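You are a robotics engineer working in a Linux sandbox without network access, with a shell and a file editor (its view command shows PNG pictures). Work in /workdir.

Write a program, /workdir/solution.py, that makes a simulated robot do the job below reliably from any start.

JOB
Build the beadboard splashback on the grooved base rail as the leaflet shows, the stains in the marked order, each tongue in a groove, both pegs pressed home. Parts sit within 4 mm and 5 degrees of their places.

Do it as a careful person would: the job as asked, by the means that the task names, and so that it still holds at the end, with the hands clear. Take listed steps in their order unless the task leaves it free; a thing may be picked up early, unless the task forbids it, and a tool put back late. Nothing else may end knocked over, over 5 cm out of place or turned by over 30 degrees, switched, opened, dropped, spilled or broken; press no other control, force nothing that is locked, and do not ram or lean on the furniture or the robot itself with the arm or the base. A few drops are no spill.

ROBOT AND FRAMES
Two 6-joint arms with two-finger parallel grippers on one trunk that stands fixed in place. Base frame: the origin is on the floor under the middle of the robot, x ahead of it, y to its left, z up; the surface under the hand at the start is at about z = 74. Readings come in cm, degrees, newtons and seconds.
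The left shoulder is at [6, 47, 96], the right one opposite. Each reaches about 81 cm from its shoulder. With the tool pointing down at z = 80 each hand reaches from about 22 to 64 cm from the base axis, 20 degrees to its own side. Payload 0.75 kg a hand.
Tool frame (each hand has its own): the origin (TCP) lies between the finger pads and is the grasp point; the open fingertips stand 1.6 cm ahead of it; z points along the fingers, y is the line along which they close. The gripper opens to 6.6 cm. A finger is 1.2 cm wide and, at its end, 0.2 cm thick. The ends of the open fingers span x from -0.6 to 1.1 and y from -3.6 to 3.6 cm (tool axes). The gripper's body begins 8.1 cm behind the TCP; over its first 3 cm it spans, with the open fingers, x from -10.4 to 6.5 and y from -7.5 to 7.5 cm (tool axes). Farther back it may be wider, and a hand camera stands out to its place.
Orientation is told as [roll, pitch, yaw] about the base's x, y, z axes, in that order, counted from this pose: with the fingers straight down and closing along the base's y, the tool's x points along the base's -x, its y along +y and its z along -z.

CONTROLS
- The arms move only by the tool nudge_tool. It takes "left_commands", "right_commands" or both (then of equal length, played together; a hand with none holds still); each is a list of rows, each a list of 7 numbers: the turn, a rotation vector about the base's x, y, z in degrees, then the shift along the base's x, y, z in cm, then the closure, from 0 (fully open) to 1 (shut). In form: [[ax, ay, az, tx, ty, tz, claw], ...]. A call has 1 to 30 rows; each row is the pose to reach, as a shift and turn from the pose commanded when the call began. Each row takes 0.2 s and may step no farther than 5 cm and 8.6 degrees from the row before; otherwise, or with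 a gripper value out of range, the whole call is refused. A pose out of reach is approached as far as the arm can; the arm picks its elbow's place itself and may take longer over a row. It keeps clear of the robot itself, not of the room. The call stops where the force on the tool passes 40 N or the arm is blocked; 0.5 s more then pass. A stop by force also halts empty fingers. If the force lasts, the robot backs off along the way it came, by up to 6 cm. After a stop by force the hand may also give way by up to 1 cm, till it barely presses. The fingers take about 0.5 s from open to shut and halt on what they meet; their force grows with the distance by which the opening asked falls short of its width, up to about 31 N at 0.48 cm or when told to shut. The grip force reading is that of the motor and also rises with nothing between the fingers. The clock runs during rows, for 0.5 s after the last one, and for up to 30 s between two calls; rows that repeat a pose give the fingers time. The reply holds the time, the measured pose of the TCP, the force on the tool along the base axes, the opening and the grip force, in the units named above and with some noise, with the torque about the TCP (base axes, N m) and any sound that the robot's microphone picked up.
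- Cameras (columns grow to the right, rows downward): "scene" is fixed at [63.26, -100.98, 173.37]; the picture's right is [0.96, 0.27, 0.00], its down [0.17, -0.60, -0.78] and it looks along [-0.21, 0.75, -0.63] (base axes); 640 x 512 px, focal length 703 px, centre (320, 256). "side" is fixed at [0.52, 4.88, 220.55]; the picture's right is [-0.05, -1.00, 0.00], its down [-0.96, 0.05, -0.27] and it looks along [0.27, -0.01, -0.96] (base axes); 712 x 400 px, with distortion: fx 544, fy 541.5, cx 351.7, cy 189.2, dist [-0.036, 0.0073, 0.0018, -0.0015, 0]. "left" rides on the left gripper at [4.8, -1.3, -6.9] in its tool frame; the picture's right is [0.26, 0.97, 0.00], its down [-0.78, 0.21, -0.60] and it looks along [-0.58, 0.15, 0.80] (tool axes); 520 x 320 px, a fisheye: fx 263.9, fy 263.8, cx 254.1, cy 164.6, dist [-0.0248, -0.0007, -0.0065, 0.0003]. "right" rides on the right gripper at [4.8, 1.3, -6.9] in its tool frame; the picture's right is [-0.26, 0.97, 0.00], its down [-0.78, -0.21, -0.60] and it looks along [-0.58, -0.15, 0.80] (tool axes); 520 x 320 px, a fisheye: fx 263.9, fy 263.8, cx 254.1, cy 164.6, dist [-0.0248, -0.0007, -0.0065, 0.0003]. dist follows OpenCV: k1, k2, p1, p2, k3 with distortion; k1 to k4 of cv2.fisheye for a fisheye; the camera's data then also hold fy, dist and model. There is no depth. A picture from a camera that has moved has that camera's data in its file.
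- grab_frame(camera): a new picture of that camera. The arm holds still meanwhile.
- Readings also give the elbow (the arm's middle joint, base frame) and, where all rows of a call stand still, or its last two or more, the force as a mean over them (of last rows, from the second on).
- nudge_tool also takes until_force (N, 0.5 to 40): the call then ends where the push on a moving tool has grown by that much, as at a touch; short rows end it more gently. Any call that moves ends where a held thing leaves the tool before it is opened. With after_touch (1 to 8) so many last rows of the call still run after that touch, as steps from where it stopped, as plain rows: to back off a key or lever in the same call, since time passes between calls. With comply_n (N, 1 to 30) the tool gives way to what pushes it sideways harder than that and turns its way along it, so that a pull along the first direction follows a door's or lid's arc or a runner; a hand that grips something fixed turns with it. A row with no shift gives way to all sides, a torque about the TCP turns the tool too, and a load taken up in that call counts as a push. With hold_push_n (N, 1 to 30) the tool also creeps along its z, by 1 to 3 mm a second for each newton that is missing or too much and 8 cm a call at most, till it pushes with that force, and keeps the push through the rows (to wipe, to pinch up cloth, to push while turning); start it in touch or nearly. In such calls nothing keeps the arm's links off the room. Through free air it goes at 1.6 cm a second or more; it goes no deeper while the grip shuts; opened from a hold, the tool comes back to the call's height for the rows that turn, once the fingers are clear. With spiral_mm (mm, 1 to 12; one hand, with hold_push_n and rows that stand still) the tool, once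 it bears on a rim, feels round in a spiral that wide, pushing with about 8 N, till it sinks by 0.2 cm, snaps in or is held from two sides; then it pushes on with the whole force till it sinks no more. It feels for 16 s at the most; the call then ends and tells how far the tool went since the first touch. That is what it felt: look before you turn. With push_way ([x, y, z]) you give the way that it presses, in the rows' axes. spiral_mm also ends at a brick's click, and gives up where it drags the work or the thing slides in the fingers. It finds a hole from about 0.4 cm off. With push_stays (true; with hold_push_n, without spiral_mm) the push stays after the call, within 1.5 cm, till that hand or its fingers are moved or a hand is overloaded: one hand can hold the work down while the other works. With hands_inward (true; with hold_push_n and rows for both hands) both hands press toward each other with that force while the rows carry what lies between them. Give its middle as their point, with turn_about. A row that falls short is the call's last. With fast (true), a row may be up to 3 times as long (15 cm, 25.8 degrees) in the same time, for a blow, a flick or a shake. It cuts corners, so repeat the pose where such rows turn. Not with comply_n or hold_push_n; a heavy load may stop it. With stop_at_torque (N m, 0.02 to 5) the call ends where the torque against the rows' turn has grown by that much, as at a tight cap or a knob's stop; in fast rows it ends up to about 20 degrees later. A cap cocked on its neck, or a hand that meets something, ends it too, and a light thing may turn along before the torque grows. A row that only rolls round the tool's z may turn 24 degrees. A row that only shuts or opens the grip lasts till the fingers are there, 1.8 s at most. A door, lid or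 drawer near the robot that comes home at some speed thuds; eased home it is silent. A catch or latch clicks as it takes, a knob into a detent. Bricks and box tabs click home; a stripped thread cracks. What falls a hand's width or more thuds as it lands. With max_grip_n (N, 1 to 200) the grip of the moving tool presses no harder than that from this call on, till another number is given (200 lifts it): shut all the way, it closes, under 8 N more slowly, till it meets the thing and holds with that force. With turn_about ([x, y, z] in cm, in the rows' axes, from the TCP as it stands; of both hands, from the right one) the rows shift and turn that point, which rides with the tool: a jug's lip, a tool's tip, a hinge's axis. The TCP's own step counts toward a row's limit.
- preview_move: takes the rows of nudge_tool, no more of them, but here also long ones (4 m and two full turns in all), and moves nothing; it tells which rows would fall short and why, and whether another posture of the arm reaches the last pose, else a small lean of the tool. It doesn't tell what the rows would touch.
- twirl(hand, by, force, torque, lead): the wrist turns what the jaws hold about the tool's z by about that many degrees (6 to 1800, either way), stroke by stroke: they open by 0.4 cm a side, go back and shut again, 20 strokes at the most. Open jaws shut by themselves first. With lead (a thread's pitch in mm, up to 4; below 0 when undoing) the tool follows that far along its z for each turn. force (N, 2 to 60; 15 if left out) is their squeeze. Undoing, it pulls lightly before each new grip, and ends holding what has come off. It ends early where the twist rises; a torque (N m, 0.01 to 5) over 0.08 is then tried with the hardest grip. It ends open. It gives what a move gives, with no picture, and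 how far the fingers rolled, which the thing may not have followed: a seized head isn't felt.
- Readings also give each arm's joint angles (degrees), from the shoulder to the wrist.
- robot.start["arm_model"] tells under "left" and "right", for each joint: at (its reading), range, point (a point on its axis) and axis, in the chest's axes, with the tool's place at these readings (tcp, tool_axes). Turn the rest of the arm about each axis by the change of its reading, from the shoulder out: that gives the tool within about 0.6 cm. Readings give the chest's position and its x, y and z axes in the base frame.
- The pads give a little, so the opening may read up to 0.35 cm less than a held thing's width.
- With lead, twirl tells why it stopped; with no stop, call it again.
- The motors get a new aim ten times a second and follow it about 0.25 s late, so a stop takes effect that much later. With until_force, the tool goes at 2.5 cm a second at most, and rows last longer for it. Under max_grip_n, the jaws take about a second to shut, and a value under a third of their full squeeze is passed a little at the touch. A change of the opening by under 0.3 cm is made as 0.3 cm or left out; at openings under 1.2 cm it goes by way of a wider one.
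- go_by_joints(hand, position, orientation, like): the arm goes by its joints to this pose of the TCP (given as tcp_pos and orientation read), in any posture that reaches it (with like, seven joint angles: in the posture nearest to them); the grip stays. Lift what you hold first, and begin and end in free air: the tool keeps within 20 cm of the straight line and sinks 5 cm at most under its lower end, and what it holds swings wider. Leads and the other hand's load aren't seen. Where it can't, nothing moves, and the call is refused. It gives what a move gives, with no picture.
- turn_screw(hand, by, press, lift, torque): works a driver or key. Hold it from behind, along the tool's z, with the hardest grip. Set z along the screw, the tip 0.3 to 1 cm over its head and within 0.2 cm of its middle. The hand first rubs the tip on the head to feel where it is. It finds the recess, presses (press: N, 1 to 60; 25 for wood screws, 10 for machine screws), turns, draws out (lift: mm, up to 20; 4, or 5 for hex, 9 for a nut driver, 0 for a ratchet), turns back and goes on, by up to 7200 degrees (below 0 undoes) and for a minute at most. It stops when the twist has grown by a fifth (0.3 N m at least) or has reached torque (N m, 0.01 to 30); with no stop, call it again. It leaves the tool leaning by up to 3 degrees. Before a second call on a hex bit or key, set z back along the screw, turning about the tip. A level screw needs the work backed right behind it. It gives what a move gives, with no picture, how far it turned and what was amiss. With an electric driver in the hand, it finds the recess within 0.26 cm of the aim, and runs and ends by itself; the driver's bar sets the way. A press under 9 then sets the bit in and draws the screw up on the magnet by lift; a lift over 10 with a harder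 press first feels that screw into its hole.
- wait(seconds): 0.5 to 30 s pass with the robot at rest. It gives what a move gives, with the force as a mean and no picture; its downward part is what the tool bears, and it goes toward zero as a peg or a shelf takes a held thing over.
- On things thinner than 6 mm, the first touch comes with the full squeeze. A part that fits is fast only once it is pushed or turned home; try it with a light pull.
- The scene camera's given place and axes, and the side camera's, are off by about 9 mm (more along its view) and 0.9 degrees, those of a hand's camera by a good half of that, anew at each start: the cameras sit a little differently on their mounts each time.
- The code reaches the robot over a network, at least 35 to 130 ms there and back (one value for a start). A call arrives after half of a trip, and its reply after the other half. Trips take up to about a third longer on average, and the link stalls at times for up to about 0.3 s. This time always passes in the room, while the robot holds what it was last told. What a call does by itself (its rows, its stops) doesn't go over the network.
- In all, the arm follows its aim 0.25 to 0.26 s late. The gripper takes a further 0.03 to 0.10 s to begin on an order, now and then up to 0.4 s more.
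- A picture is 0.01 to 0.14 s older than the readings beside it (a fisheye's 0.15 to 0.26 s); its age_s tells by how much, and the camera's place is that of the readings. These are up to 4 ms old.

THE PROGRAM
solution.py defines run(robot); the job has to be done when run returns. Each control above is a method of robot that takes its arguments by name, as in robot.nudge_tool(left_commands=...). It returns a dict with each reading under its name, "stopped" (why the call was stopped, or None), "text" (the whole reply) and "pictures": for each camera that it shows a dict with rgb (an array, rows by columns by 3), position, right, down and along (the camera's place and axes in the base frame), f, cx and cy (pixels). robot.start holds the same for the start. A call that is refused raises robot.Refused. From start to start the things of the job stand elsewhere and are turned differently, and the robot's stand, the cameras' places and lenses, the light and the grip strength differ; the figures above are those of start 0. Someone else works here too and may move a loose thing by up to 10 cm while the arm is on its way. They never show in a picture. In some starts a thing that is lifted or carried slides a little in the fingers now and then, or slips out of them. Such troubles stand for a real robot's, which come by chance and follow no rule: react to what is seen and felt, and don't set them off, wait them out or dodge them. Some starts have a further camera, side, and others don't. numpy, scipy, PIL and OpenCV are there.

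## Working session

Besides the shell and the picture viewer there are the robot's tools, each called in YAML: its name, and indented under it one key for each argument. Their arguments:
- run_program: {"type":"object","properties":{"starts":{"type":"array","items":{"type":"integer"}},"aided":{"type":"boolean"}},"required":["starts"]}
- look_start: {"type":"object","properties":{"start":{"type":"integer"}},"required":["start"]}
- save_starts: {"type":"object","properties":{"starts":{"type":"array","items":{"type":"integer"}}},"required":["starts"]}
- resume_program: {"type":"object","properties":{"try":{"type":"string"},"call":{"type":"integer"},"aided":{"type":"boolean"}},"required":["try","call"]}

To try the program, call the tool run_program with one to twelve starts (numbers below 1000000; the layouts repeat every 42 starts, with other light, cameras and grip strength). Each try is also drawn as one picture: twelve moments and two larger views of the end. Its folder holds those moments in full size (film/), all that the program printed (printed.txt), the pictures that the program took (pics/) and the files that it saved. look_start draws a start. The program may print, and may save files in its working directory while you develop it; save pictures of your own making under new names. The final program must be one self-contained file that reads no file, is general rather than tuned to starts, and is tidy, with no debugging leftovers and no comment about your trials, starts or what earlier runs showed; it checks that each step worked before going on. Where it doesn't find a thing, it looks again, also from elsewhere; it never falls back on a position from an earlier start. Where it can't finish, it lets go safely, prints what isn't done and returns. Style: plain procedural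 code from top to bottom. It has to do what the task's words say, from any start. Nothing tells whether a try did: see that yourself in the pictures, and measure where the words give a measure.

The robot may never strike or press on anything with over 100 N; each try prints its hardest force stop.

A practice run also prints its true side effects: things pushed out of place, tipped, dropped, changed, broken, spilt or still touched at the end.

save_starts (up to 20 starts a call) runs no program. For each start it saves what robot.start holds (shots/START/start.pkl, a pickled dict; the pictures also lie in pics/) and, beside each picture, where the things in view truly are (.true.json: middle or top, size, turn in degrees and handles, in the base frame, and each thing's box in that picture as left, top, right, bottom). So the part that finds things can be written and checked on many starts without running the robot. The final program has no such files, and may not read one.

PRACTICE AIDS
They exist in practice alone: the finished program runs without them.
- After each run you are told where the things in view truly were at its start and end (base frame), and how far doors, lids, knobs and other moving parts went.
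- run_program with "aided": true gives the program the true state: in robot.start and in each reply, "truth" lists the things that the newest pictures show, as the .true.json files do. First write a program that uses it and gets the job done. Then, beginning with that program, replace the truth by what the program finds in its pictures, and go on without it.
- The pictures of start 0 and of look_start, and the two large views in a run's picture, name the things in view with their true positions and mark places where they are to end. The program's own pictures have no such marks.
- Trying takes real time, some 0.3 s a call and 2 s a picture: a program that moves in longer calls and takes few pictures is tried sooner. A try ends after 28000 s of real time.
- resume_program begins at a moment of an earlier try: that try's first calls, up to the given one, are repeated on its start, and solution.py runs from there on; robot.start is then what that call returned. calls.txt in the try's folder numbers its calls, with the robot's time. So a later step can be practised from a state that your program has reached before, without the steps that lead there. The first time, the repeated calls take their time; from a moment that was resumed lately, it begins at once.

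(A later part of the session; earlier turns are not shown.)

```bash
cd /workdir; cat src/p9_plan.py src/pa_handle.py
```

```text
# ---------------------------------------------------------------- choosing grasps

def grasps_at(centre, closing, thickness, tilts, bite, cost=0.0, turn=np.eye(4), spare=2.2):
    """Grasps that close along the x (0) or y (1) of the thing, turned by turn; at tilt 0 the fingers point down that z.

    The fingertips go bite cm past centre, and open by spare cm more than the thickness.
    """
    square = shift(*centre) @ turn @ spin(2, (1 - closing) * np.pi / 2) @ spin(1, np.pi)
    return [Record(G=square @ spin(1, tilt * DEG) @ spin(2, flip) @ shift(-0.3, 0, bite - 1.6), thickness=thickness,
                   opening=min(thickness + spare, OPENING), cost=cost + 0.1 * abs(np.sin(tilt * DEG)))
            for tilt in tilts for flip in (0, np.pi)]


ROLLS = spin(2, np.arange(24) * 15 * DEG)
CAP_END_GRASPS = [grasp for x in (9, 13, 17, 21, 24.5)
                  for grasp in grasps_at((x, 0, 0), 1, 3.6, np.arange(-40, 41, 10), 0.5, 0.03 * abs(x - 18), spare=1.8)]


def down_to_table(grasp, up, depth):
    """The grasp, moved along its fingers till the lower fingertip is just over a table that lies depth under the thing."""
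    tips = apply(grasp.G, grid([-0.25, 0.9], np.array([-1, 1]) * (grasp.opening / 2 + 0.25), [1.6]))
    grasp.G = grasp.G @ shift(z=((tips @ up).min() + depth - 0.03) / -(grasp.G[:3, 2] @ up))
    return grasp


def make_grasps():
    fan, sides = np.arange(-90, 91, 15), np.r_[-135:-44:15, 45:136:15]
    grasps = {"board": grasps_at((-0.2, 0, 6.6), 1, 1.2, fan, 1.4) + grasps_at((-0.2, 0, -6.6), 1, 1.2, fan + 180, 1.4, 0.3)
              + grasps_at((0, 0, 6.9), 0, 4.8, np.arange(-60, 61, 15), 1.1, 1.0, spare=1.2), "cap": [], "peg": []}
    for z in (-3, 1.5):
        grasps["board"] += grasps_at((-0.2, 0, z), 1, 1.2, sides, 1.2, 0.3) + grasps_at((0, 0, z), 0, 4.8, sides, 0.1, 1.0, spare=1.2)
    for kind, tongue in (("tongued post", 0.4), ("grooved post", 0.0)):
        grasps[kind] = grasps_at((0, 0, 6.6), 1, 2.6, fan, 1.2) + grasps_at((tongue / 2, 0, 6.6), 0, 3.6 + tongue, fan, 1.0, 0.4)
        for z in (-3.5, 0, 3):
            grasps[kind] += (grasps_at((0, 0, z), 1, 2.6, sides, 1.1, 0.1)
                             + grasps_at((tongue / 2, 0, z), 0, 3.6 + tongue, sides, 0.8, 0.3, spare=1.8))
    for x, roll in grid((-4, -2, 0, 2, 4), (-16, -8, 0, 8, 16)):
        grasps["cap"] += [down_to_table(grasp, UP, 0.9) for grasp in grasps_at(
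            (x, 0, 0), 1, 3.6, np.arange(-40, 41, 10), 0.5, 0.08 * x * x + 0.07 * abs(roll), spin(0, roll * DEG), 1.6)]
    for askew, roll in grid((-30, -15, 0, 15, 30), (-20, -10, 0, 10, 20)):
        turn, cost = inv(LYING) @ spin(2, askew * DEG), 0.04 * abs(askew) + 0.04 * abs(roll)
        found = grasps_at((0, 0, 1.3), 0, 1.7, np.arange(-40, 41, 10), 0.5, cost, turn @ spin(1, roll * DEG), 1.0 + abs(askew) / 50)
        if askew == 0 and abs(roll) < 15:
            found += grasps_at((0, 0, 0), 1, 3.8, np.arange(-40, 41, 10), 0.5, cost + 0.8, turn @ spin(0, roll * DEG), 1.0)
        grasps["peg"] += [down_to_table(grasp, (0, 1, 0), 0.8) for grasp in found]
    return grasps


GRASPS = make_grasps()
HEAD_GRASPS = [down_to_table(grasp, (0, 1, 0), 0.8) for roll in (-12, 0, 12) for grasp in grasps_at(
    (0, 0, 1.3), 0, 1.6, np.arange(-65, 66, 10), 0.5, 0.04 * abs(roll), inv(LYING) @ spin(1, roll * DEG), 1.1) if grasp.G[2, 2] < 0]
BACK_OFF = np.array([shift(z=-d) for d in (0, 1, 2.5, 4, 6)])
MEETINGS = np.array([pose(turn, at) for turn in Rotation.random(400, random_state=0).as_matrix()
                     for at in ((40, -7, 110), (40, 7, 110), (46, 0, 110))])


def stroke_costs(arm, tools, openings, things):
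    """For rows of tool poses (ways by poses): how strained and cramped each way is; infinite if it cannot be gone."""
    u = solve(arm, tools)
    costs = np.where((abs(np.diff(u, axis=1)) < 50 * DEG).all((1, 2)), strain(u).max(1), np.inf)
    costs[tools[:, 0, 2, 3] - 9 * tools[:, 0, 2, 2] < TABLE + 2] = np.inf
    for opening in np.unique(openings):
        good = np.nonzero(np.isfinite(costs) & (np.array(openings) == opening))[0]
        if len(good):
            least = clearance(arm, u[good].reshape(-1, 6), opening, things).reshape(len(good), -1).min(1)
            costs[good] += np.where(least > 0.15, 2 * np.maximum(0, 1 - least) ** 2, np.inf)
    return costs


def handling_costs(arm, thing, grasps, way, things=None):
    """What it takes, with each grasp, to close on or let go of the thing at way[0] and to move it along the way."""
    things = obstacles(thing) if things is None else things
    G = np.array([g.G for g in grasps])
    stand_in = Record(T=way[0], shape=thing.shape)
    costs = stroke_costs(arm, (way[0] @ G)[:, None] @ BACK_OFF, [g.opening for g in grasps], things + [stand_in])
    good = np.nonzero(np.isfinite(costs))[0]
    if len(good):
        costs[good] = np.maximum(costs[good], stroke_costs(arm, way[None] @ G[good, None],
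                                                           [grasps[k].thickness for k in good], things))
    return costs + [g.cost for g in grasps]


def reach_costs(arm, grasps, poses):
    """How well the arm reaches each grasp (rows) with the thing at each of the poses (columns)."""
    tools = poses[None] @ np.array([g.G for g in grasps])[:, None]
    return strain(joints_for(arm, tools)) + 0.4 * (1 + tools[..., 2, 2]) ** 2


def sharing_costs(giver, grasp, taker, grasps, margin):
    """How close the giver's hand, holding with grasp, comes to the taker's with each of its grasps."""
    balls = hand_balls(taker, 5.5)
    hands = np.array([g.G for g in grasps])[:, None] @ BACK_OFF[::4]
    givers = [Record(T=grasp.G @ back, shape=hand_shape(giver, grasp.opening)) for back in BACK_OFF[::4]]
    least = room(apply(hands, balls[:, :3]).reshape(len(grasps), -1, 3), np.tile(balls[:, 3], 2), givers)
    return np.where(least > margin, 2 + 0.5 * (AMPLE - least) + 6 * np.maximum(0, 1 - least), np.inf) + [g.cost for g in grasps]


def handover_costs(giver, grasp, reach, plan, level, margin=1.0):
    """Costs (the taker's grasps by meeting places) of going on after a handover from this grasp."""
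    taker = other(giver)
    onward = plan.onward[level][taker.name]
    good = np.nonzero(np.isfinite(onward))[0]
    costs = np.full((len(onward), len(MEETINGS)), np.inf)
    if len(good) and np.isfinite(reach).any():
        sharing = sharing_costs(giver, grasp, taker, [plan.grasps[k] for k in good], margin)
        costs[good] = (onward[good] + sharing)[:, None] + plan.reach[taker.name][good] + reach
    return costs


def way_costs(arm, thing, grasps, plan):
    return np.array([handling_costs(arm, thing, grasps, way) + extra for way, extra in zip(plan.ways, plan.extras)])


def make_plan(thing, ways, extras, grasps=None):
    """What it takes, for each arm and grasp, to bring the thing in by the best of several ways.

    A way is a row of the thing's poses from its end back; extras are the ways' own costs. Entry n of onward
    holds the costs with up to n handovers; with a list of grasps given, there are none.
    """
    plan = Record(grasps=grasps or GRASPS[thing.kind], ways=ways, extras=extras, reach={}, levels=1 if grasps else 3)
    plan.onward = [{arm.name: way_costs(arm, thing, plan.grasps, plan).min(0) for arm in state.arms}]
    return plan


def allow_handovers(plan, count):
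    """Extends the plan to so many handovers."""
    while len(plan.onward) <= count:
        plan.reach = plan.reach or {arm.name: reach_costs(arm, plan.grasps, MEETINGS) for arm in state.arms}
        level = len(plan.onward) - 1
        plan.onward.append({arm.name: np.minimum(plan.onward[level][arm.name], [
            handover_costs(arm, g, reach, plan, level).min() for g, reach in zip(plan.grasps, plan.reach[arm.name])])
            for arm in state.arms})


def raised(T, heights=(0, 2, 4.5)):
    return np.array([shift(z=height) @ T for height in heights])


def choose_pick(thing, plan):
    """The arm and the grasp with which to pick the thing up, and how many handovers then follow."""
    picks = {arm.name: handling_costs(arm, thing, plan.grasps, raised(thing.T)) for arm in state.arms}
    for level in range(plan.levels):
        allow_handovers(plan, level)
        totals = np.array([picks[arm.name] + plan.onward[level][arm.name] for arm in state.arms])
        if totals.min() < (np.inf if level == plan.levels - 1 else 4.5 + 4 * level):
            k, g = np.unravel_index(totals.argmin(), totals.shape)
            return state.arms[k], plan.grasps[g], level
    raise Setback(f"no grasp brings the {thing.kind} to its place")


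def choose_poke(face, half, past, leans, stroke, things):
    """An arm, a pose in which its shut fingertips touch a face that is to be pushed along its z, and the cost.

    The face has the half sizes half; the tips reach past cm beyond its middle and start stroke cm before it.
    """
    tips = np.concatenate([grid(np.linspace(low, high, 4), np.linspace(-thick, thick, 5), [z]) for z in np.arange(-1.5, 1.7, 0.1)
                           for low, high, thick in [(0.36 * z - 0.68, 1.05 - 0.25 * z, 0.93 - 0.43 * z)]])
    angles = grid(np.arange(0, 360, 15), leans, np.arange(0, 360, 30)) * DEG
    tools = spin(2, angles[:, 0]) @ spin(1, angles[:, 1]) @ spin(2, angles[:, 2]) @ shift(-0.25, 0, past - 1.6)
    points = apply(tools, tips)
    tools[:, 2, 3] -= np.where((abs(points[..., :2]) < half).all(2), points[..., 2], -9).max(1)
    strokes = np.stack([face @ shift(z=-back) @ tools for back in (stroke, stroke / 2, 0, -0.5)], 1)
    costs = np.array([stroke_costs(arm, strokes, np.zeros(len(tools)), things) + 0.6 * angles[:, 1] ** 2 for arm in state.arms])
    k, best = np.unravel_index(costs.argmin(), costs.shape)
    return state.arms[k], strokes[best, 2], costs.min()


# ---------------------------------------------------------------- picking up and handing over

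def refit(shots, thing, doubts, enough=0.6):
    """Fits the thing to the pictures, with ever wider doubts about its pose, and tells how well the best one fits."""
    before, best = thing.T, (0.3, thing.T)
    for doubt in doubts:
        thing.T = before
        share = fit_outline(shots, thing, thing, doubt).share
        if share > best[0] + 0.05:
            best = (share, thing.T)
        if share > enough:
            break
    thing.T = best[1]
    return best[0] if best[1] is not before else 0.0


def turn_to_fit(shots, post, doubt):
    """Fits the tongued post with its tongue on either side, keeps the better, and tells whether that is the other side."""
    fits = []
    for T in (post.T, post.T @ shift(0.2) @ spin(2, np.pi)):
        post.T = T
        fits.append((fit_outline(shots, post, post, doubt).share, post.T))
    turned = fits[1][0] > fits[0][0]
    post.T = fits[int(turned)][1]
    return turned


def confirm(shots, thing, doubts):
    """Fits the thing to the pictures once more; it is a setback if it, or anything else, has left its place on the table."""
    if thing.where != "lost" and not refit(shots, thing, doubts) and thing.where == "table":
        thing.where = "lost"
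    if lost_things() and thing.where != "hand":
        raise Setback(f"the {lost_things()[0].kind} is no longer where it was")


def seat_in_fingers(arm, thing, grasp):
    """Notes that the arm holds the thing, squared up and centred by the pads."""
    now = inv(tool_pose(arm)) @ thing.T
    now = twist(np.r_[0, 0, 0, np.cross(now[:3, :3] @ grasp.G[:3, 1], [0, 1, 0])]) @ now
    now[1, 3] = inv(grasp.G)[1, 3]
    arm.held, arm.grip, arm.grasp, thing.where = thing, now, grasp, "hand"
    thing.T = tool_pose(arm) @ arm.grip


def holding(arm):
    """The grasp with which the arm truly holds its thing."""
    return Record(**{**vars(arm.grasp), "G": inv(arm.grip)})


def close_on(arms, thing, grasps, doubts):
    """Comes up to the thing, looks at it once more, and grips it."""
    for arm, grasp in zip(arms, grasps):
        set_fingers([arm], min(arm.opening, grasp.opening))
        travel(arm, solve(arm, thing.T @ grasp.G @ BACK_OFF[-1]))
        set_fingers([arm], grasp.opening)
    confirm([take_shot(arm) for arm in arms], thing, doubts)
    straight(arms, [thing.T @ grasp.G @ BACK_OFF[-2] for grasp in grasps], 1.5)
    straight(arms, [shift(z=-0.1 * (thing.kind == "peg")) @ thing.T @ grasp.G for grasp in grasps], 0.7)
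    set_fingers(arms, 0)
    if any(not -0.5 < arm.width - grasp.thickness < 0.3 for arm, grasp in zip(arms, grasps)):
        back_off(arms, grasps[0].opening)
        raise Setback(f"the fingers missed the {thing.kind}")
    seen = thing.T
    for arm, grasp in zip(arms, grasps):
        thing.T = seen
        seat_in_fingers(arm, thing, grasp)


def back_off(arms, opening):
    """Opens the fingers and draws them back."""
    for arm in arms:
        arm.held = None
    set_fingers(arms, opening)
    straight(arms, [aimed_pose(arm) @ BACK_OFF[-1] for arm in arms], 1.5)


def let_go(arms, where):
    arms[0].held.where = where
    back_off(arms, arms[0].grasp.opening)


def lying_doubts(thing):
    """How a thing may lie on the table otherwise than thought: a little, or having been shifted."""
    turns = (3, 3, 10) if thing.kind == "peg" else (0.1, 0.1, 3)
    return [spread_of(np.eye(4), (size, size, 0.02), np.multiply(turns, (1, 1, size + 0.3))) for size in (0.3, 1.0)]


def pick_up(arms, thing, grasps):
    standing = [spread_of(np.eye(4), (0.2, 0.2, 0.02), (0.7, 0.7, 1))]
    close_on(arms, thing, grasps, lying_doubts(thing) if thing.where == "table" else standing)
    straight(arms, [shift(z=4.5) @ aimed_pose(arm) for arm in arms], 1.2)


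def grip_doubts(arm):
    """How the thing may sit otherwise than thought: a little, or having slid."""
    sizes = ((0.15, 5), (0.3, 16)) if arm.held.kind == "peg" else ((0.25, 2), (0.6, 6), (1.2, 14))
    return [spread_about(tool_pose(arm) @ shift(z=1), (slide, 0.05, slide), (0.5, turn, 1), arm.held) for slide, turn in sizes]


def measure_grip(arms, shots):
    """Finds from pictures how the thing sits in the fingers, and tells whether they showed it."""
    thing = arms[0].held
    share = refit(shots, thing, grip_doubts(arms[0]))
    for arm in arms:
        arm.grip = inv(tool_pose(arm)) @ thing.T
    return share > 0


def hand_over(giver, plan, level):
    """Passes the thing to the other hand, with a grasp that needs at most level further handovers."""
    thing, taker, held = giver.held, other(giver), holding(giver)
    costs = handover_costs(giver, held, reach_costs(giver, [held], MEETINGS)[0], plan, level, 0.2)
    for best in np.argsort(costs, axis=None)[:min(200, np.isfinite(costs).sum())]:
        g, m = np.unravel_index(best, costs.shape)
        grasp, meeting = plan.grasps[g], MEETINGS[m]
        giving, taking = solve(giver, meeting @ held.G @ BACK_OFF), solve(taker, meeting @ grasp.G @ BACK_OFF)
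        if not np.isfinite(strain(np.r_[giving, taking])).all():
            continue
        posed = Record(**{**vars(giver), "joints": giving[0]})
        if (free_way(giver, giving[:1]).min() > 2 and clearance(giver, giving, OPENING, obstacles(thing)).min() > 2
                and clearance(taker, taking, grasp.opening, obstacles(thing) + body_of(posed)).min() > 0.3):
            break
    else:
        raise Setback(f"the hands find no way to pass the {thing.kind}")
    travel(giver, giving[0])
    measure_grip([giver], [take_shot(giver)])
    close_on([taker], thing, [grasp], grip_doubts(giver))
    back_off([giver], giver.grasp.opening)
    rest(giver)
    return taker


def fetch(thing, plan):
    """Gets the thing into a hand that can bring it in; returns that arm and the best way in for it."""
    arm, handovers = next((arm for arm in state.arms if arm.held is thing), None), 0
    if arm is None:
        arm, grasp, handovers = choose_pick(thing, plan)
        rest(other(arm))
        pick_up([arm], thing, [grasp])
    for level in range(handovers)[::-1]:
        arm = hand_over(arm, plan, level)
    for level in range(plan.levels - 1)[::-1]:
        if np.isinf(way_costs(arm, thing, [holding(arm)], plan).min()):
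            allow_handovers(plan, level + 1)
            arm = hand_over(arm, plan, level)
    costs = way_costs(arm, thing, [holding(arm)], plan)
    if np.isinf(costs.min()):
        raise Setback(f"the {thing.kind} cannot be brought in as it is held")
    return arm, plan.ways[costs.argmin()]


def carry_to(arm, T):
    travel(arm, solve(arm, T @ inv(arm.grip)))


def move_thing(arms, T, pace=1.0, touching=False):
    return straight(arms, [T @ inv(arm.grip) for arm in arms], pace, touching)
```

```bash
cd /workdir; cat src/pb_fit.py
```

```text
# ---------------------------------------------------------------- putting parts in

def off_place(T, goal):
    """How far T is from goal: sideways, in height, and in degrees."""
    v = gap(T, goal)
    return norm(v[:2]), v[2], norm(v[3:]) / DEG


def watch(arm, target, distance=24.0):
    """A picture by the other hand's camera of what this arm works on."""
    return look_at(other(arm), target, (0.5 * arm.side, -0.9, 0.4), distance, arm.held)


def follow(arms, way):
    """Takes the held thing along a way in, and tells whether nothing blocked it."""
    for T in way[-2::-1]:
        reply = move_thing(arms, T, 0.45, touching=True)
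        if reply["stopped"] or max(gap(tool_pose(arm) @ arm.grip, T)[2] for arm in arms) > 0.6:
            return False
    return True


def hold_over(arm, way):
    """Takes the held thing to the start of its way in, once both cameras have shown how it sits in the fingers."""
    carry_to(arm, way[-1])
    own = take_shot(arm)
    if not measure_grip([arm], [own, watch(arm, arm.held.T[:3, 3] - 3 * UP)]):
        raise Setback(f"the cameras do not show the {arm.held.kind} in the hand")
    move_thing([arm], way[-1])


def lower_in(arm, way):
    """Brings the held thing in along the way, under the other hand's camera, and lets go of it once it stands."""
    thing = arm.held
    for aside in (0, 0, 0.12, -0.12):
        hold_over(arm, way)
        aimed = shift(*aside * state.fixture.T[:3, 1]) @ way
        went = follow([arm], aimed)
        measure_grip([arm], [take_shot(other(arm))])
        sideways, height, turn = off_place(thing.T, way[0])
        if went and height < 0.7 and sideways < 1.2 and turn < 8:
            let_go([arm], "panel")
            return
        straight([arm], [shift(z=way[-1, 2, 3] - thing.T[2, 3]) @ aimed_pose(arm)], 0.7)
    raise Setback(f"the {thing.kind} does not go in")


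def inspect(thing, goal, shots):
    """Finds in the pictures how a part stands that should be at goal, and tells how far it is from there."""
    foot = goal @ shift(z=thing.shape.boxes[:, 0, 2].min())
    doubts = [spread_about(foot, (size, 0.05, 0.5 * size), (3 * size, 4 * size, size), thing) for size in (0.25, 0.8)]
    if not refit(shots, thing, doubts):
        thing.where = "lost"
        raise Setback(f"the {thing.kind} is not to be seen in its place")
    return off_place(thing.T, goal)


def poke(arm, T, way, run_up, press):
    """Comes up to the pose T along way with shut fingers, presses on by press cm, and draws back."""
    set_fingers([arm], 0)
    travel(arm, solve(arm, shift(*-run_up * way) @ T))
    straight([arm], [shift(*-0.8 * way) @ T], 0.7, touching=True)
    straight([arm], [shift(*press * way) @ T], 0.3, touching=True)
    straight([arm], [shift(*-2.5 * way) @ T])


def press_down(thing, point, press):
    """Presses on a level face of the thing with a fingertip; returns the arm that did."""
    arm, T, cost = choose_poke(shift(*point) @ spin(0, np.pi), (0.6, 0.6), 0, (0, 15, 30, 45), 3, obstacles(thing))
    if np.isinf(cost):
        raise Setback(f"no fingertip reaches the {thing.kind}")
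    poke(arm, T, -UP, 3, press)
    return arm


def stand_post(post, side):
    """Stands a post in its mortise; the second one leans out as it goes in, to take the last tongue from below."""
    goal = in_panel(side * POST_X, 0, RAIL_TOP + 5.45)
    stations = ((0, -0.2, 0), (0, 2.4, 0), (0, 3.9, 0), (0, 6.5, 0)) if side < 0 else (
        (0, -0.2, 0), (0, 1, 0), (-0.1, 2.1, 0), (0, 2.2, 6), (0, 3.9, 6), (1.0, 6.5, 6))
    way = np.array([goal @ shift(x, 0, height - 8.85) @ spin(1, lean * DEG) @ shift(z=8.85) for x, height, lean in stations])
    arm, way = fetch(post, make_plan(post, [way], [0]))
    lower_in(arm, way)
    post.T = goal
    sideways, height, turn = inspect(post, goal, [take_shot(other(arm))])
    if sideways > 0.4 or height > 0.3 or turn > 3:
        raise Setback(f"the {post.kind} does not stand upright in its mortise")
    post.T = goal


def stands_in_slot(board):
    T = inv(state.fixture.T) @ board.T
    return board.where == "panel" and abs(T[1, 3]) < 0.7 and T[2, 3] < SLOT_FLOOR + 8.9 and T[2, 2] > 0.98


def push_board(board, goal, press):
    """Pushes a board along the slot, low on its tongue, to goal or as near as one arm reaches; returns that arm."""
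    along = goal[:3, 0]
    space = max(gap(board.T, goal)[:3] @ along, 0)
    for short in np.arange(0, max(space - 1, 0.1), 2):
        end, run_up = goal @ shift(short), space - short + 1.7
        face = end @ shift(2.4, 0, RAIL_TOP - SLOT_FLOOR - 6.3) @ spin(1, -np.pi / 2)
        pushed = Record(T=end @ shift(-1.0), shape=board.shape)
        arm, T, cost = choose_poke(face, (1.2, 0.25), 0.7, (0, 20, 35, 50, 65, 80, 95), run_up, obstacles(board) + [pushed])
        if np.isfinite(cost):
            poke(arm, T, -along, run_up, 0 if short else press)
            board.T = end
            return arm
    raise Setback("no fingertip reaches the board")


def set_board(board, index):
    """Stands the board in the rail's slot, clear of the last one, and pushes it onto that one's tongue."""
    goal = in_panel(board_x(index), 0, SLOT_FLOOR + 8)
    if not stands_in_slot(board):
        gaps = [1.4] + [space for space in (3, 6, 10, 15) if board_x(index) + space < 21.5]
        ways = [np.array([goal @ shift(space + x, 0, height) for x, height in ((0, -0.1), (0, 0.9), (0, 2.3), (1, 5))])
                for space in gaps]
        lower_in(*fetch(board, make_plan(board, ways, 0.15 * np.array(gaps))))
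    for press in (0.8, 1.0, 1.2, 1.4):
        arm = push_board(board, goal, press)
        sideways, height, turn = inspect(board, goal, [look_at(arm, board.T[:3, 3], (0.1, -1, 0.45), 22, board)])
        if sideways < 0.25 and height < 0.3 and turn < 2:
            board.T = goal
            return
    raise Setback("a board does not go onto the tongue")


def cap_grasps(cap, way, things):
    """A grasp near its own end of the cap for each arm, for taking it along the way, and their cost."""
    grasps, total = [], 0
    for arm in state.arms:
        end = spin(2, np.pi * (arm.side * way[0, 1, 0] < 0))
        choice = [Record(**{**vars(g), "G": end @ g.G}) for g in CAP_END_GRASPS]
        costs = handling_costs(arm, cap, choice, way, things) + handling_costs(arm, cap, choice, way[:-3:-1], things)
        grasps.append(choice[costs.argmin()])
        total += costs.min()
    return grasps, total


def cap_way(T):
    """The cap's poses from T, straight up and over the panel, down to its place."""
    goal = in_panel(0, 0, CAP_TOP - 1.1)
    goal = goal @ spin(2, np.pi * (T[:3, 0] @ goal[:3, 0] < 0))
    over = shift(z=3.5) @ goal
    up = shift(z=over[2, 3] - T[2, 3]) @ T
    return np.r_[between(T, up, 6), between(up, over, 6), [goal]]


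def put_cap(cap):
    """Lifts the cap with both hands and lowers its groove over the posts and the boards."""
    arms = state.arms
    if np.isinf(cap_grasps(cap, cap_way(cap.T), obstacles(cap))[1]):
        park_cap(cap)
    grasps, _ = cap_grasps(cap, cap_way(cap.T), obstacles(cap))
    for arm in arms:
        rest(arm)
    pick_up(arms, cap, grasps)
    over, goal = cap_way(cap.T)[-2:]
    move_thing(arms, shift(z=over[2, 3] - cap.T[2, 3]) @ cap.T, 2)
    for aside in (0, 0.15, -0.15, 0.3, -0.3):
        move_thing(arms, over, 1.5)
        refit([take_shot(arm) for arm in arms], cap, [spread_of(cap.T, (size, 0.15, size), (1, 2 * size, 0.3)) for size in (0.3, 0.8)])
        for arm in arms:
            arm.grip = inv(tool_pose(arm)) @ cap.T
        if follow(arms, shift(*aside * goal[:3, 1]) @ raised(goal, (-0.3, 0.3, 1.5, 3.5))):
            break
    move_thing(arms, goal, 0.4, touching=True)
    let_go(arms, "panel")
    cap.T = goal
    for _ in range(3):
        inspect(cap, goal, [look_at(arm, in_panel(-20 * arm.side, 0, CAP_TOP)[:3, 3], (-0.3 * arm.side, -1, 0.4), 20, cap)
                            for arm in arms])
        ends = apply(cap.T, [(-20, 0, 1.1), (20, 0, 1.1)])
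        if ends[:, 2].max() < TABLE + CAP_TOP + 0.25 and off_place(cap.T, goal)[0] < 0.35:
            return
        press_down(cap, ends[ends[:, 2].argmax()], 1.5)
    raise Setback("the cap does not sit down on the posts")


def arm_for(peg):
    return state.arms[things_of("peg")[1] is peg]


def hole_of(arm):
    return in_panel(-arm.side * POST_X, 0, CAP_TOP)


def insertions(arm):
    return [raised(hole_of(arm) @ roll, (0.3, 3.4)) for roll in ROLLS]


def peg_costs(arm, peg, things):
    """For each grasp of the head: what it takes the arm to bring the peg into its own hole."""
    return np.min([handling_costs(arm, peg, HEAD_GRASPS, way, things) for way in insertions(arm)], 0)


def take_peg(peg, arm):
    """Picks the peg up by its head so that the arm can set it; lays it ready first where it has to."""
    inserting = peg_costs(arm, peg, obstacles(peg))
    if (inserting + handling_costs(arm, peg, HEAD_GRASPS, raised(peg.T))).min() > 4:
        park_peg(peg)
    costs = inserting + handling_costs(arm, peg, HEAD_GRASPS, raised(peg.T))
    if np.isinf(costs.min()):
        raise Setback("no grasp brings the peg to its hole")
    rest(other(arm))
    pick_up([arm], peg, [HEAD_GRASPS[costs.argmin()]])


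def start_peg(peg, arm):
    """Brings the held peg upright over the arm's own hole, and sets it in."""
    hole = hole_of(arm)
    for _ in range(4):
        arm, way = fetch(peg, make_plan(peg, insertions(arm), np.zeros(len(ROLLS)), [holding(arm)]))
        carry_to(arm, way[-1])
        closing = state.fixture.T[:3, :3].T @ tool_pose(arm)[:3, 1]
        shots = [take_shot(arm), look_at(other(arm), hole[:3, 3] + 2 * UP, closing * np.sign(closing @ (arm.side, -1, 0)) + 0.4 * UP, 15, peg)]
        if measure_grip([arm], shots) and off_place(peg.T, way[-1])[2] < 5:
            break
    seen = find_hole(shots, hole)
    goal = pose(way[0, :3, :3], (hole if seen is None else seen)[:3, 3] - 0.7 * UP)
    move_thing([arm], shift(z=3) @ goal, 0.4)
    if not follow([arm], raised(goal, (0.9, 1.7, 3))) and peg.T[2, 3] > goal[2, 3] + 2:
        send([arm], [np.repeat(arm.aim[None], 3, 0)], True, hold_push_n=8, spiral_mm=4, push_way=[0, 0, -1])
    measure_grip([arm], [take_shot(arm), take_shot(other(arm))])
    sideways, height, turn = off_place(peg.T, goal)
    if sideways > 0.5 or height > 1.9 or peg.T[2, 2] < 0.97:
        straight([arm], [shift(z=4) @ aimed_pose(arm)], 0.7)
        raise Setback("the peg misses its hole")
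    let_go([arm], "panel")
    peg.T = shift(z=max(height, 0)) @ goal


def set_peg(peg):
    """Sets the peg into its hole and presses it home."""
    arm = arm_for(peg)
    if peg.where == "table":
        take_peg(peg, arm)
    if peg.where == "hand":
        start_peg(peg, arm)
    home = shift(z=TABLE + CAP_TOP - 0.7 - peg.T[2, 3]) @ peg.T
    for press in (1.2, 1.6, 2.0):
        press_down(peg, apply(home, [0, 0, 1.9]), press)
        peg.T = home
        _, height, _ = inspect(peg, home, [look_at(arm, home[:3, 3] + UP, (0, -1, 0.2), 13, peg)])
        if height < 0.15:
            return
    raise Setback("a peg does not go home")


# ---------------------------------------------------------------- laying things ready

def once_built(thing):
    """What will be in the way of handling the thing when the panel stands."""
    return [t for t in obstacles(thing) if t.where == "fixed" or (t.kind, t.where) == ("peg", "table")] + [
        Record(T=in_panel(0, 0, -2.3 * (thing.kind == "cap")), shape=SHAPES["panel"], kind="panel", where="panel")]


def moved_to(thing, places):
    """The poses of a lying thing when it is moved to these places (x, y, degrees turned)."""
    poses = spin(2, places[:, 2] * DEG) @ pose(thing.T[:3, :3])
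    poses[:, :3, 3] = apply(state.fixture.T, np.c_[places[:, :2], np.full(len(places), thing.T[2, 3] - TABLE)])
    return poses


def room_for(thing, poses, things):
    points = apply(poses, thing.shape.skin)
    return room(points, np.zeros(points.shape[1]), things)


def pick_costs(thing, things):
    return np.array([handling_costs(arm, thing, GRASPS[thing.kind], raised(thing.T), things) for arm in state.arms])


def lay_down(thing, spots, costs):
    """Moves a thing that lies on the table to the best of these spots."""
    picks = pick_costs(thing, obstacles(thing))
    chosen = np.unique([k for row in picks for k in np.argsort(row)[:30] if np.isfinite(row[k])])
    if not len(chosen) or not len(spots):
        raise Setback(f"the {thing.kind} cannot be laid ready")
    grasps = [GRASPS[thing.kind][k] for k in chosen]
    moves = [row[chosen, None] + reach_costs(arm, grasps, spots) for arm, row in zip(state.arms, picks)]
    best = np.argsort(costs + np.min(moves, (0, 1)))[:25]
    arm, way = fetch(thing, make_plan(thing, [raised(shift(z=0.1) @ T) for T in spots[best]], costs[best], grasps))
    carry_to(arm, way[-1])
    move_thing([arm], way[0], 0.7, touching=True)
    let_go([arm], "table")
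    thing.T = shift(z=-0.1) @ way[0]
    if refit([take_shot(arm)], thing, lying_doubts(thing)) < 0.5:
        thing.where = "lost"
    if thing.where == "lost":
        search(thing)


def park_post(post, kept_free):
    """Lays a post near the table's front, clear of what is to be kept free."""
    askew = np.arctan(post.T[0, 2] / post.T[1, 2]) / DEG
    spots = moved_to(post, grid(np.arange(-21, 22, 2), np.arange(-24, -17, 1.5), askew + np.array([-8, 0, 8])))
    spots = spots[(room_for(post, spots, obstacles(post)) > 1) & (room_for(post, spots, kept_free) > 2.8)]
    lay_down(post, spots, 0.1 * norm(spots[:, :3, 3] - post.T[:3, 3], axis=1))


def park_peg(peg, kept_free=()):
    """Lays the peg in front of the rail, if it can where the arm on its hole's side will take it."""
    spots = moved_to(peg, grid(np.arange(-26, 27, 2), np.arange(-24, -7, 1.25), np.arange(0, 360, 30)))
    least = room_for(peg, spots, obstacles(peg) + list(kept_free))
    spots, least = spots[least > 1.3], least[least > 1.3]
    upright = [g for g in HEAD_GRASPS if g.G[1, 2] < -0.7 and abs(g.G[1, 1]) < 0.1 and g.G[2, 2] < -0.4]
    near_panel = np.maximum(0, 12 + apply(inv(state.fixture.T), spots[:, :3, 3])[:, 1])
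    lay_down(peg, spots, np.minimum(reach_costs(arm_for(peg), upright, spots).min(0), 4) + 0.4 * near_panel + AMPLE - least)


def park_cap(cap):
    """Lays the cap in front of the rail, where both hands can take it beside the standing panel; clears that place first."""
    askew = gap(cap_way(cap.T)[-1], cap.T)[5] / DEG
    spots = moved_to(cap, grid((-2, 0, 2), np.arange(-15, -10, 1.0), askew + np.array([-3, 0, 3])))
    loose = [thing for thing in obstacles(cap) if thing.where == "table"]
    in_the_way = np.array([room_for(cap, spots, [thing]) < (1.3 if thing.kind == "peg" else 2.4)
                           for thing in loose]).reshape(-1, len(spots))
    later = [thing for thing in once_built(cap) if thing.where != "table"]
    costs = np.array([min(cap_grasps(cap, cap_way(T), later)[1], 20) for T in spots]) + 2 * in_the_way.sum(0)
    best = costs.argmin()
    kept_free = [Record(T=spots[best], shape=cap.shape)]
    for thing in [thing for thing, blocks in zip(loose, in_the_way[:, best]) if blocks]:
        attempt(park_peg if thing.kind == "peg" else park_post, thing, kept_free)
    free = room_for(cap, spots, obstacles(cap)) > 0.7
    lay_down(cap, spots[free], costs[free])


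def sweeps_for(peg):
    """Ways of an upright board that shift the peg toward where a hand can take it, and how poor each outcome is.

    Close by the rail the board's tongue ploughs the peg away from it; elsewhere the board's face pushes it.
    """
    x, y, _ = apply(inv(state.fixture.T), apply(peg.T, [0, 0, 0.5]))
    strokes = []
    if abs(y) < 5.4 and abs(x) < 26:
        for way, slant in grid((-1, 1), (35, 45)):
            blade = spin(2, np.arctan2(-np.sign(y) * np.sin(slant * DEG), way * np.cos(slant * DEG))) @ shift(-2.4)
            ends = [shift(x + way * along, 2.55 * np.sign(y)) @ blade for along in (-3.3, 7.5)]
            strokes.append((*ends, (x + 3 * way, 7 * np.sign(y)), -3))
    for heading, length, aside, flip in grid(np.arange(0, 360, 20) * DEG, (4, 8), (-1, 0, 1), (-0.5, 0.5)):
        frame = shift(x, y) @ spin(2, heading)
        ends = [frame @ shift(along, aside) @ spin(2, flip * np.pi) for along in (-3.8, length - 1.6)]
        strokes.append((*ends, apply(frame, [length, 0, 0])[:2], 0.5 * abs(aside)))
    ways, costs = [], []
    for start, end, (x, y), cost in strokes:
        start, end = (in_panel(0, 0, 8.35) @ T for T in (start, end))
        way = np.array([shift(z=5.5) @ end, end, start, shift(z=5.5) @ start])
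        swept = apply(between(start, end, 2), SHAPES["board"].skin)
        if room(swept, np.zeros(swept.shape[1]), [t for t in obstacles(peg) if t.where != "hand"]).min() > 0.1:
            spot = in_panel(x, y, 0.8)[:3, 3]
            far = min(norm((spot - arm.shoulder)[:2]) for arm in state.arms)
            free = 3 + room(spot[None, None], np.array([3.0]), [t for t in obstacles(peg) if t.where != "hand"])[0]
            ways.append(way)
            costs.append(cost + 0.6 * max(far - 60, 0) + 1.2 * max(5.5 - free, 0) + 3 * max(-22 - y, 0))
    best = np.argsort(costs)[:16]
    return [ways[k] for k in best], np.array(costs)[best] - min(costs)


def sweep_peg(board, peg):
    """Sweeps a peg that no hand can take with a board's lower end, stroke by stroke, till one can."""
    for _ in range(7):
        if pick_costs(peg, [t for t in obstacles(peg) if t.where != "hand"]).min() < 4:
            return
        arm, way = fetch(board, make_plan(board, *sweeps_for(peg)))
        hold_over(arm, way)
        for T in way[-2::-1]:
            move_thing([arm], T, 0.5, touching=True)
        peg.T, peg.where = way[1], "lost"
        search(peg)
    raise GiveUp("a peg lies where no hand can take it")


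def rack_again(board, slot):
    lower_in(*fetch(board, make_plan(board, [raised(slot, (0, 1.7, 3.1, 5))], [0])))
    board.T, board.where = slot, "rack"
```

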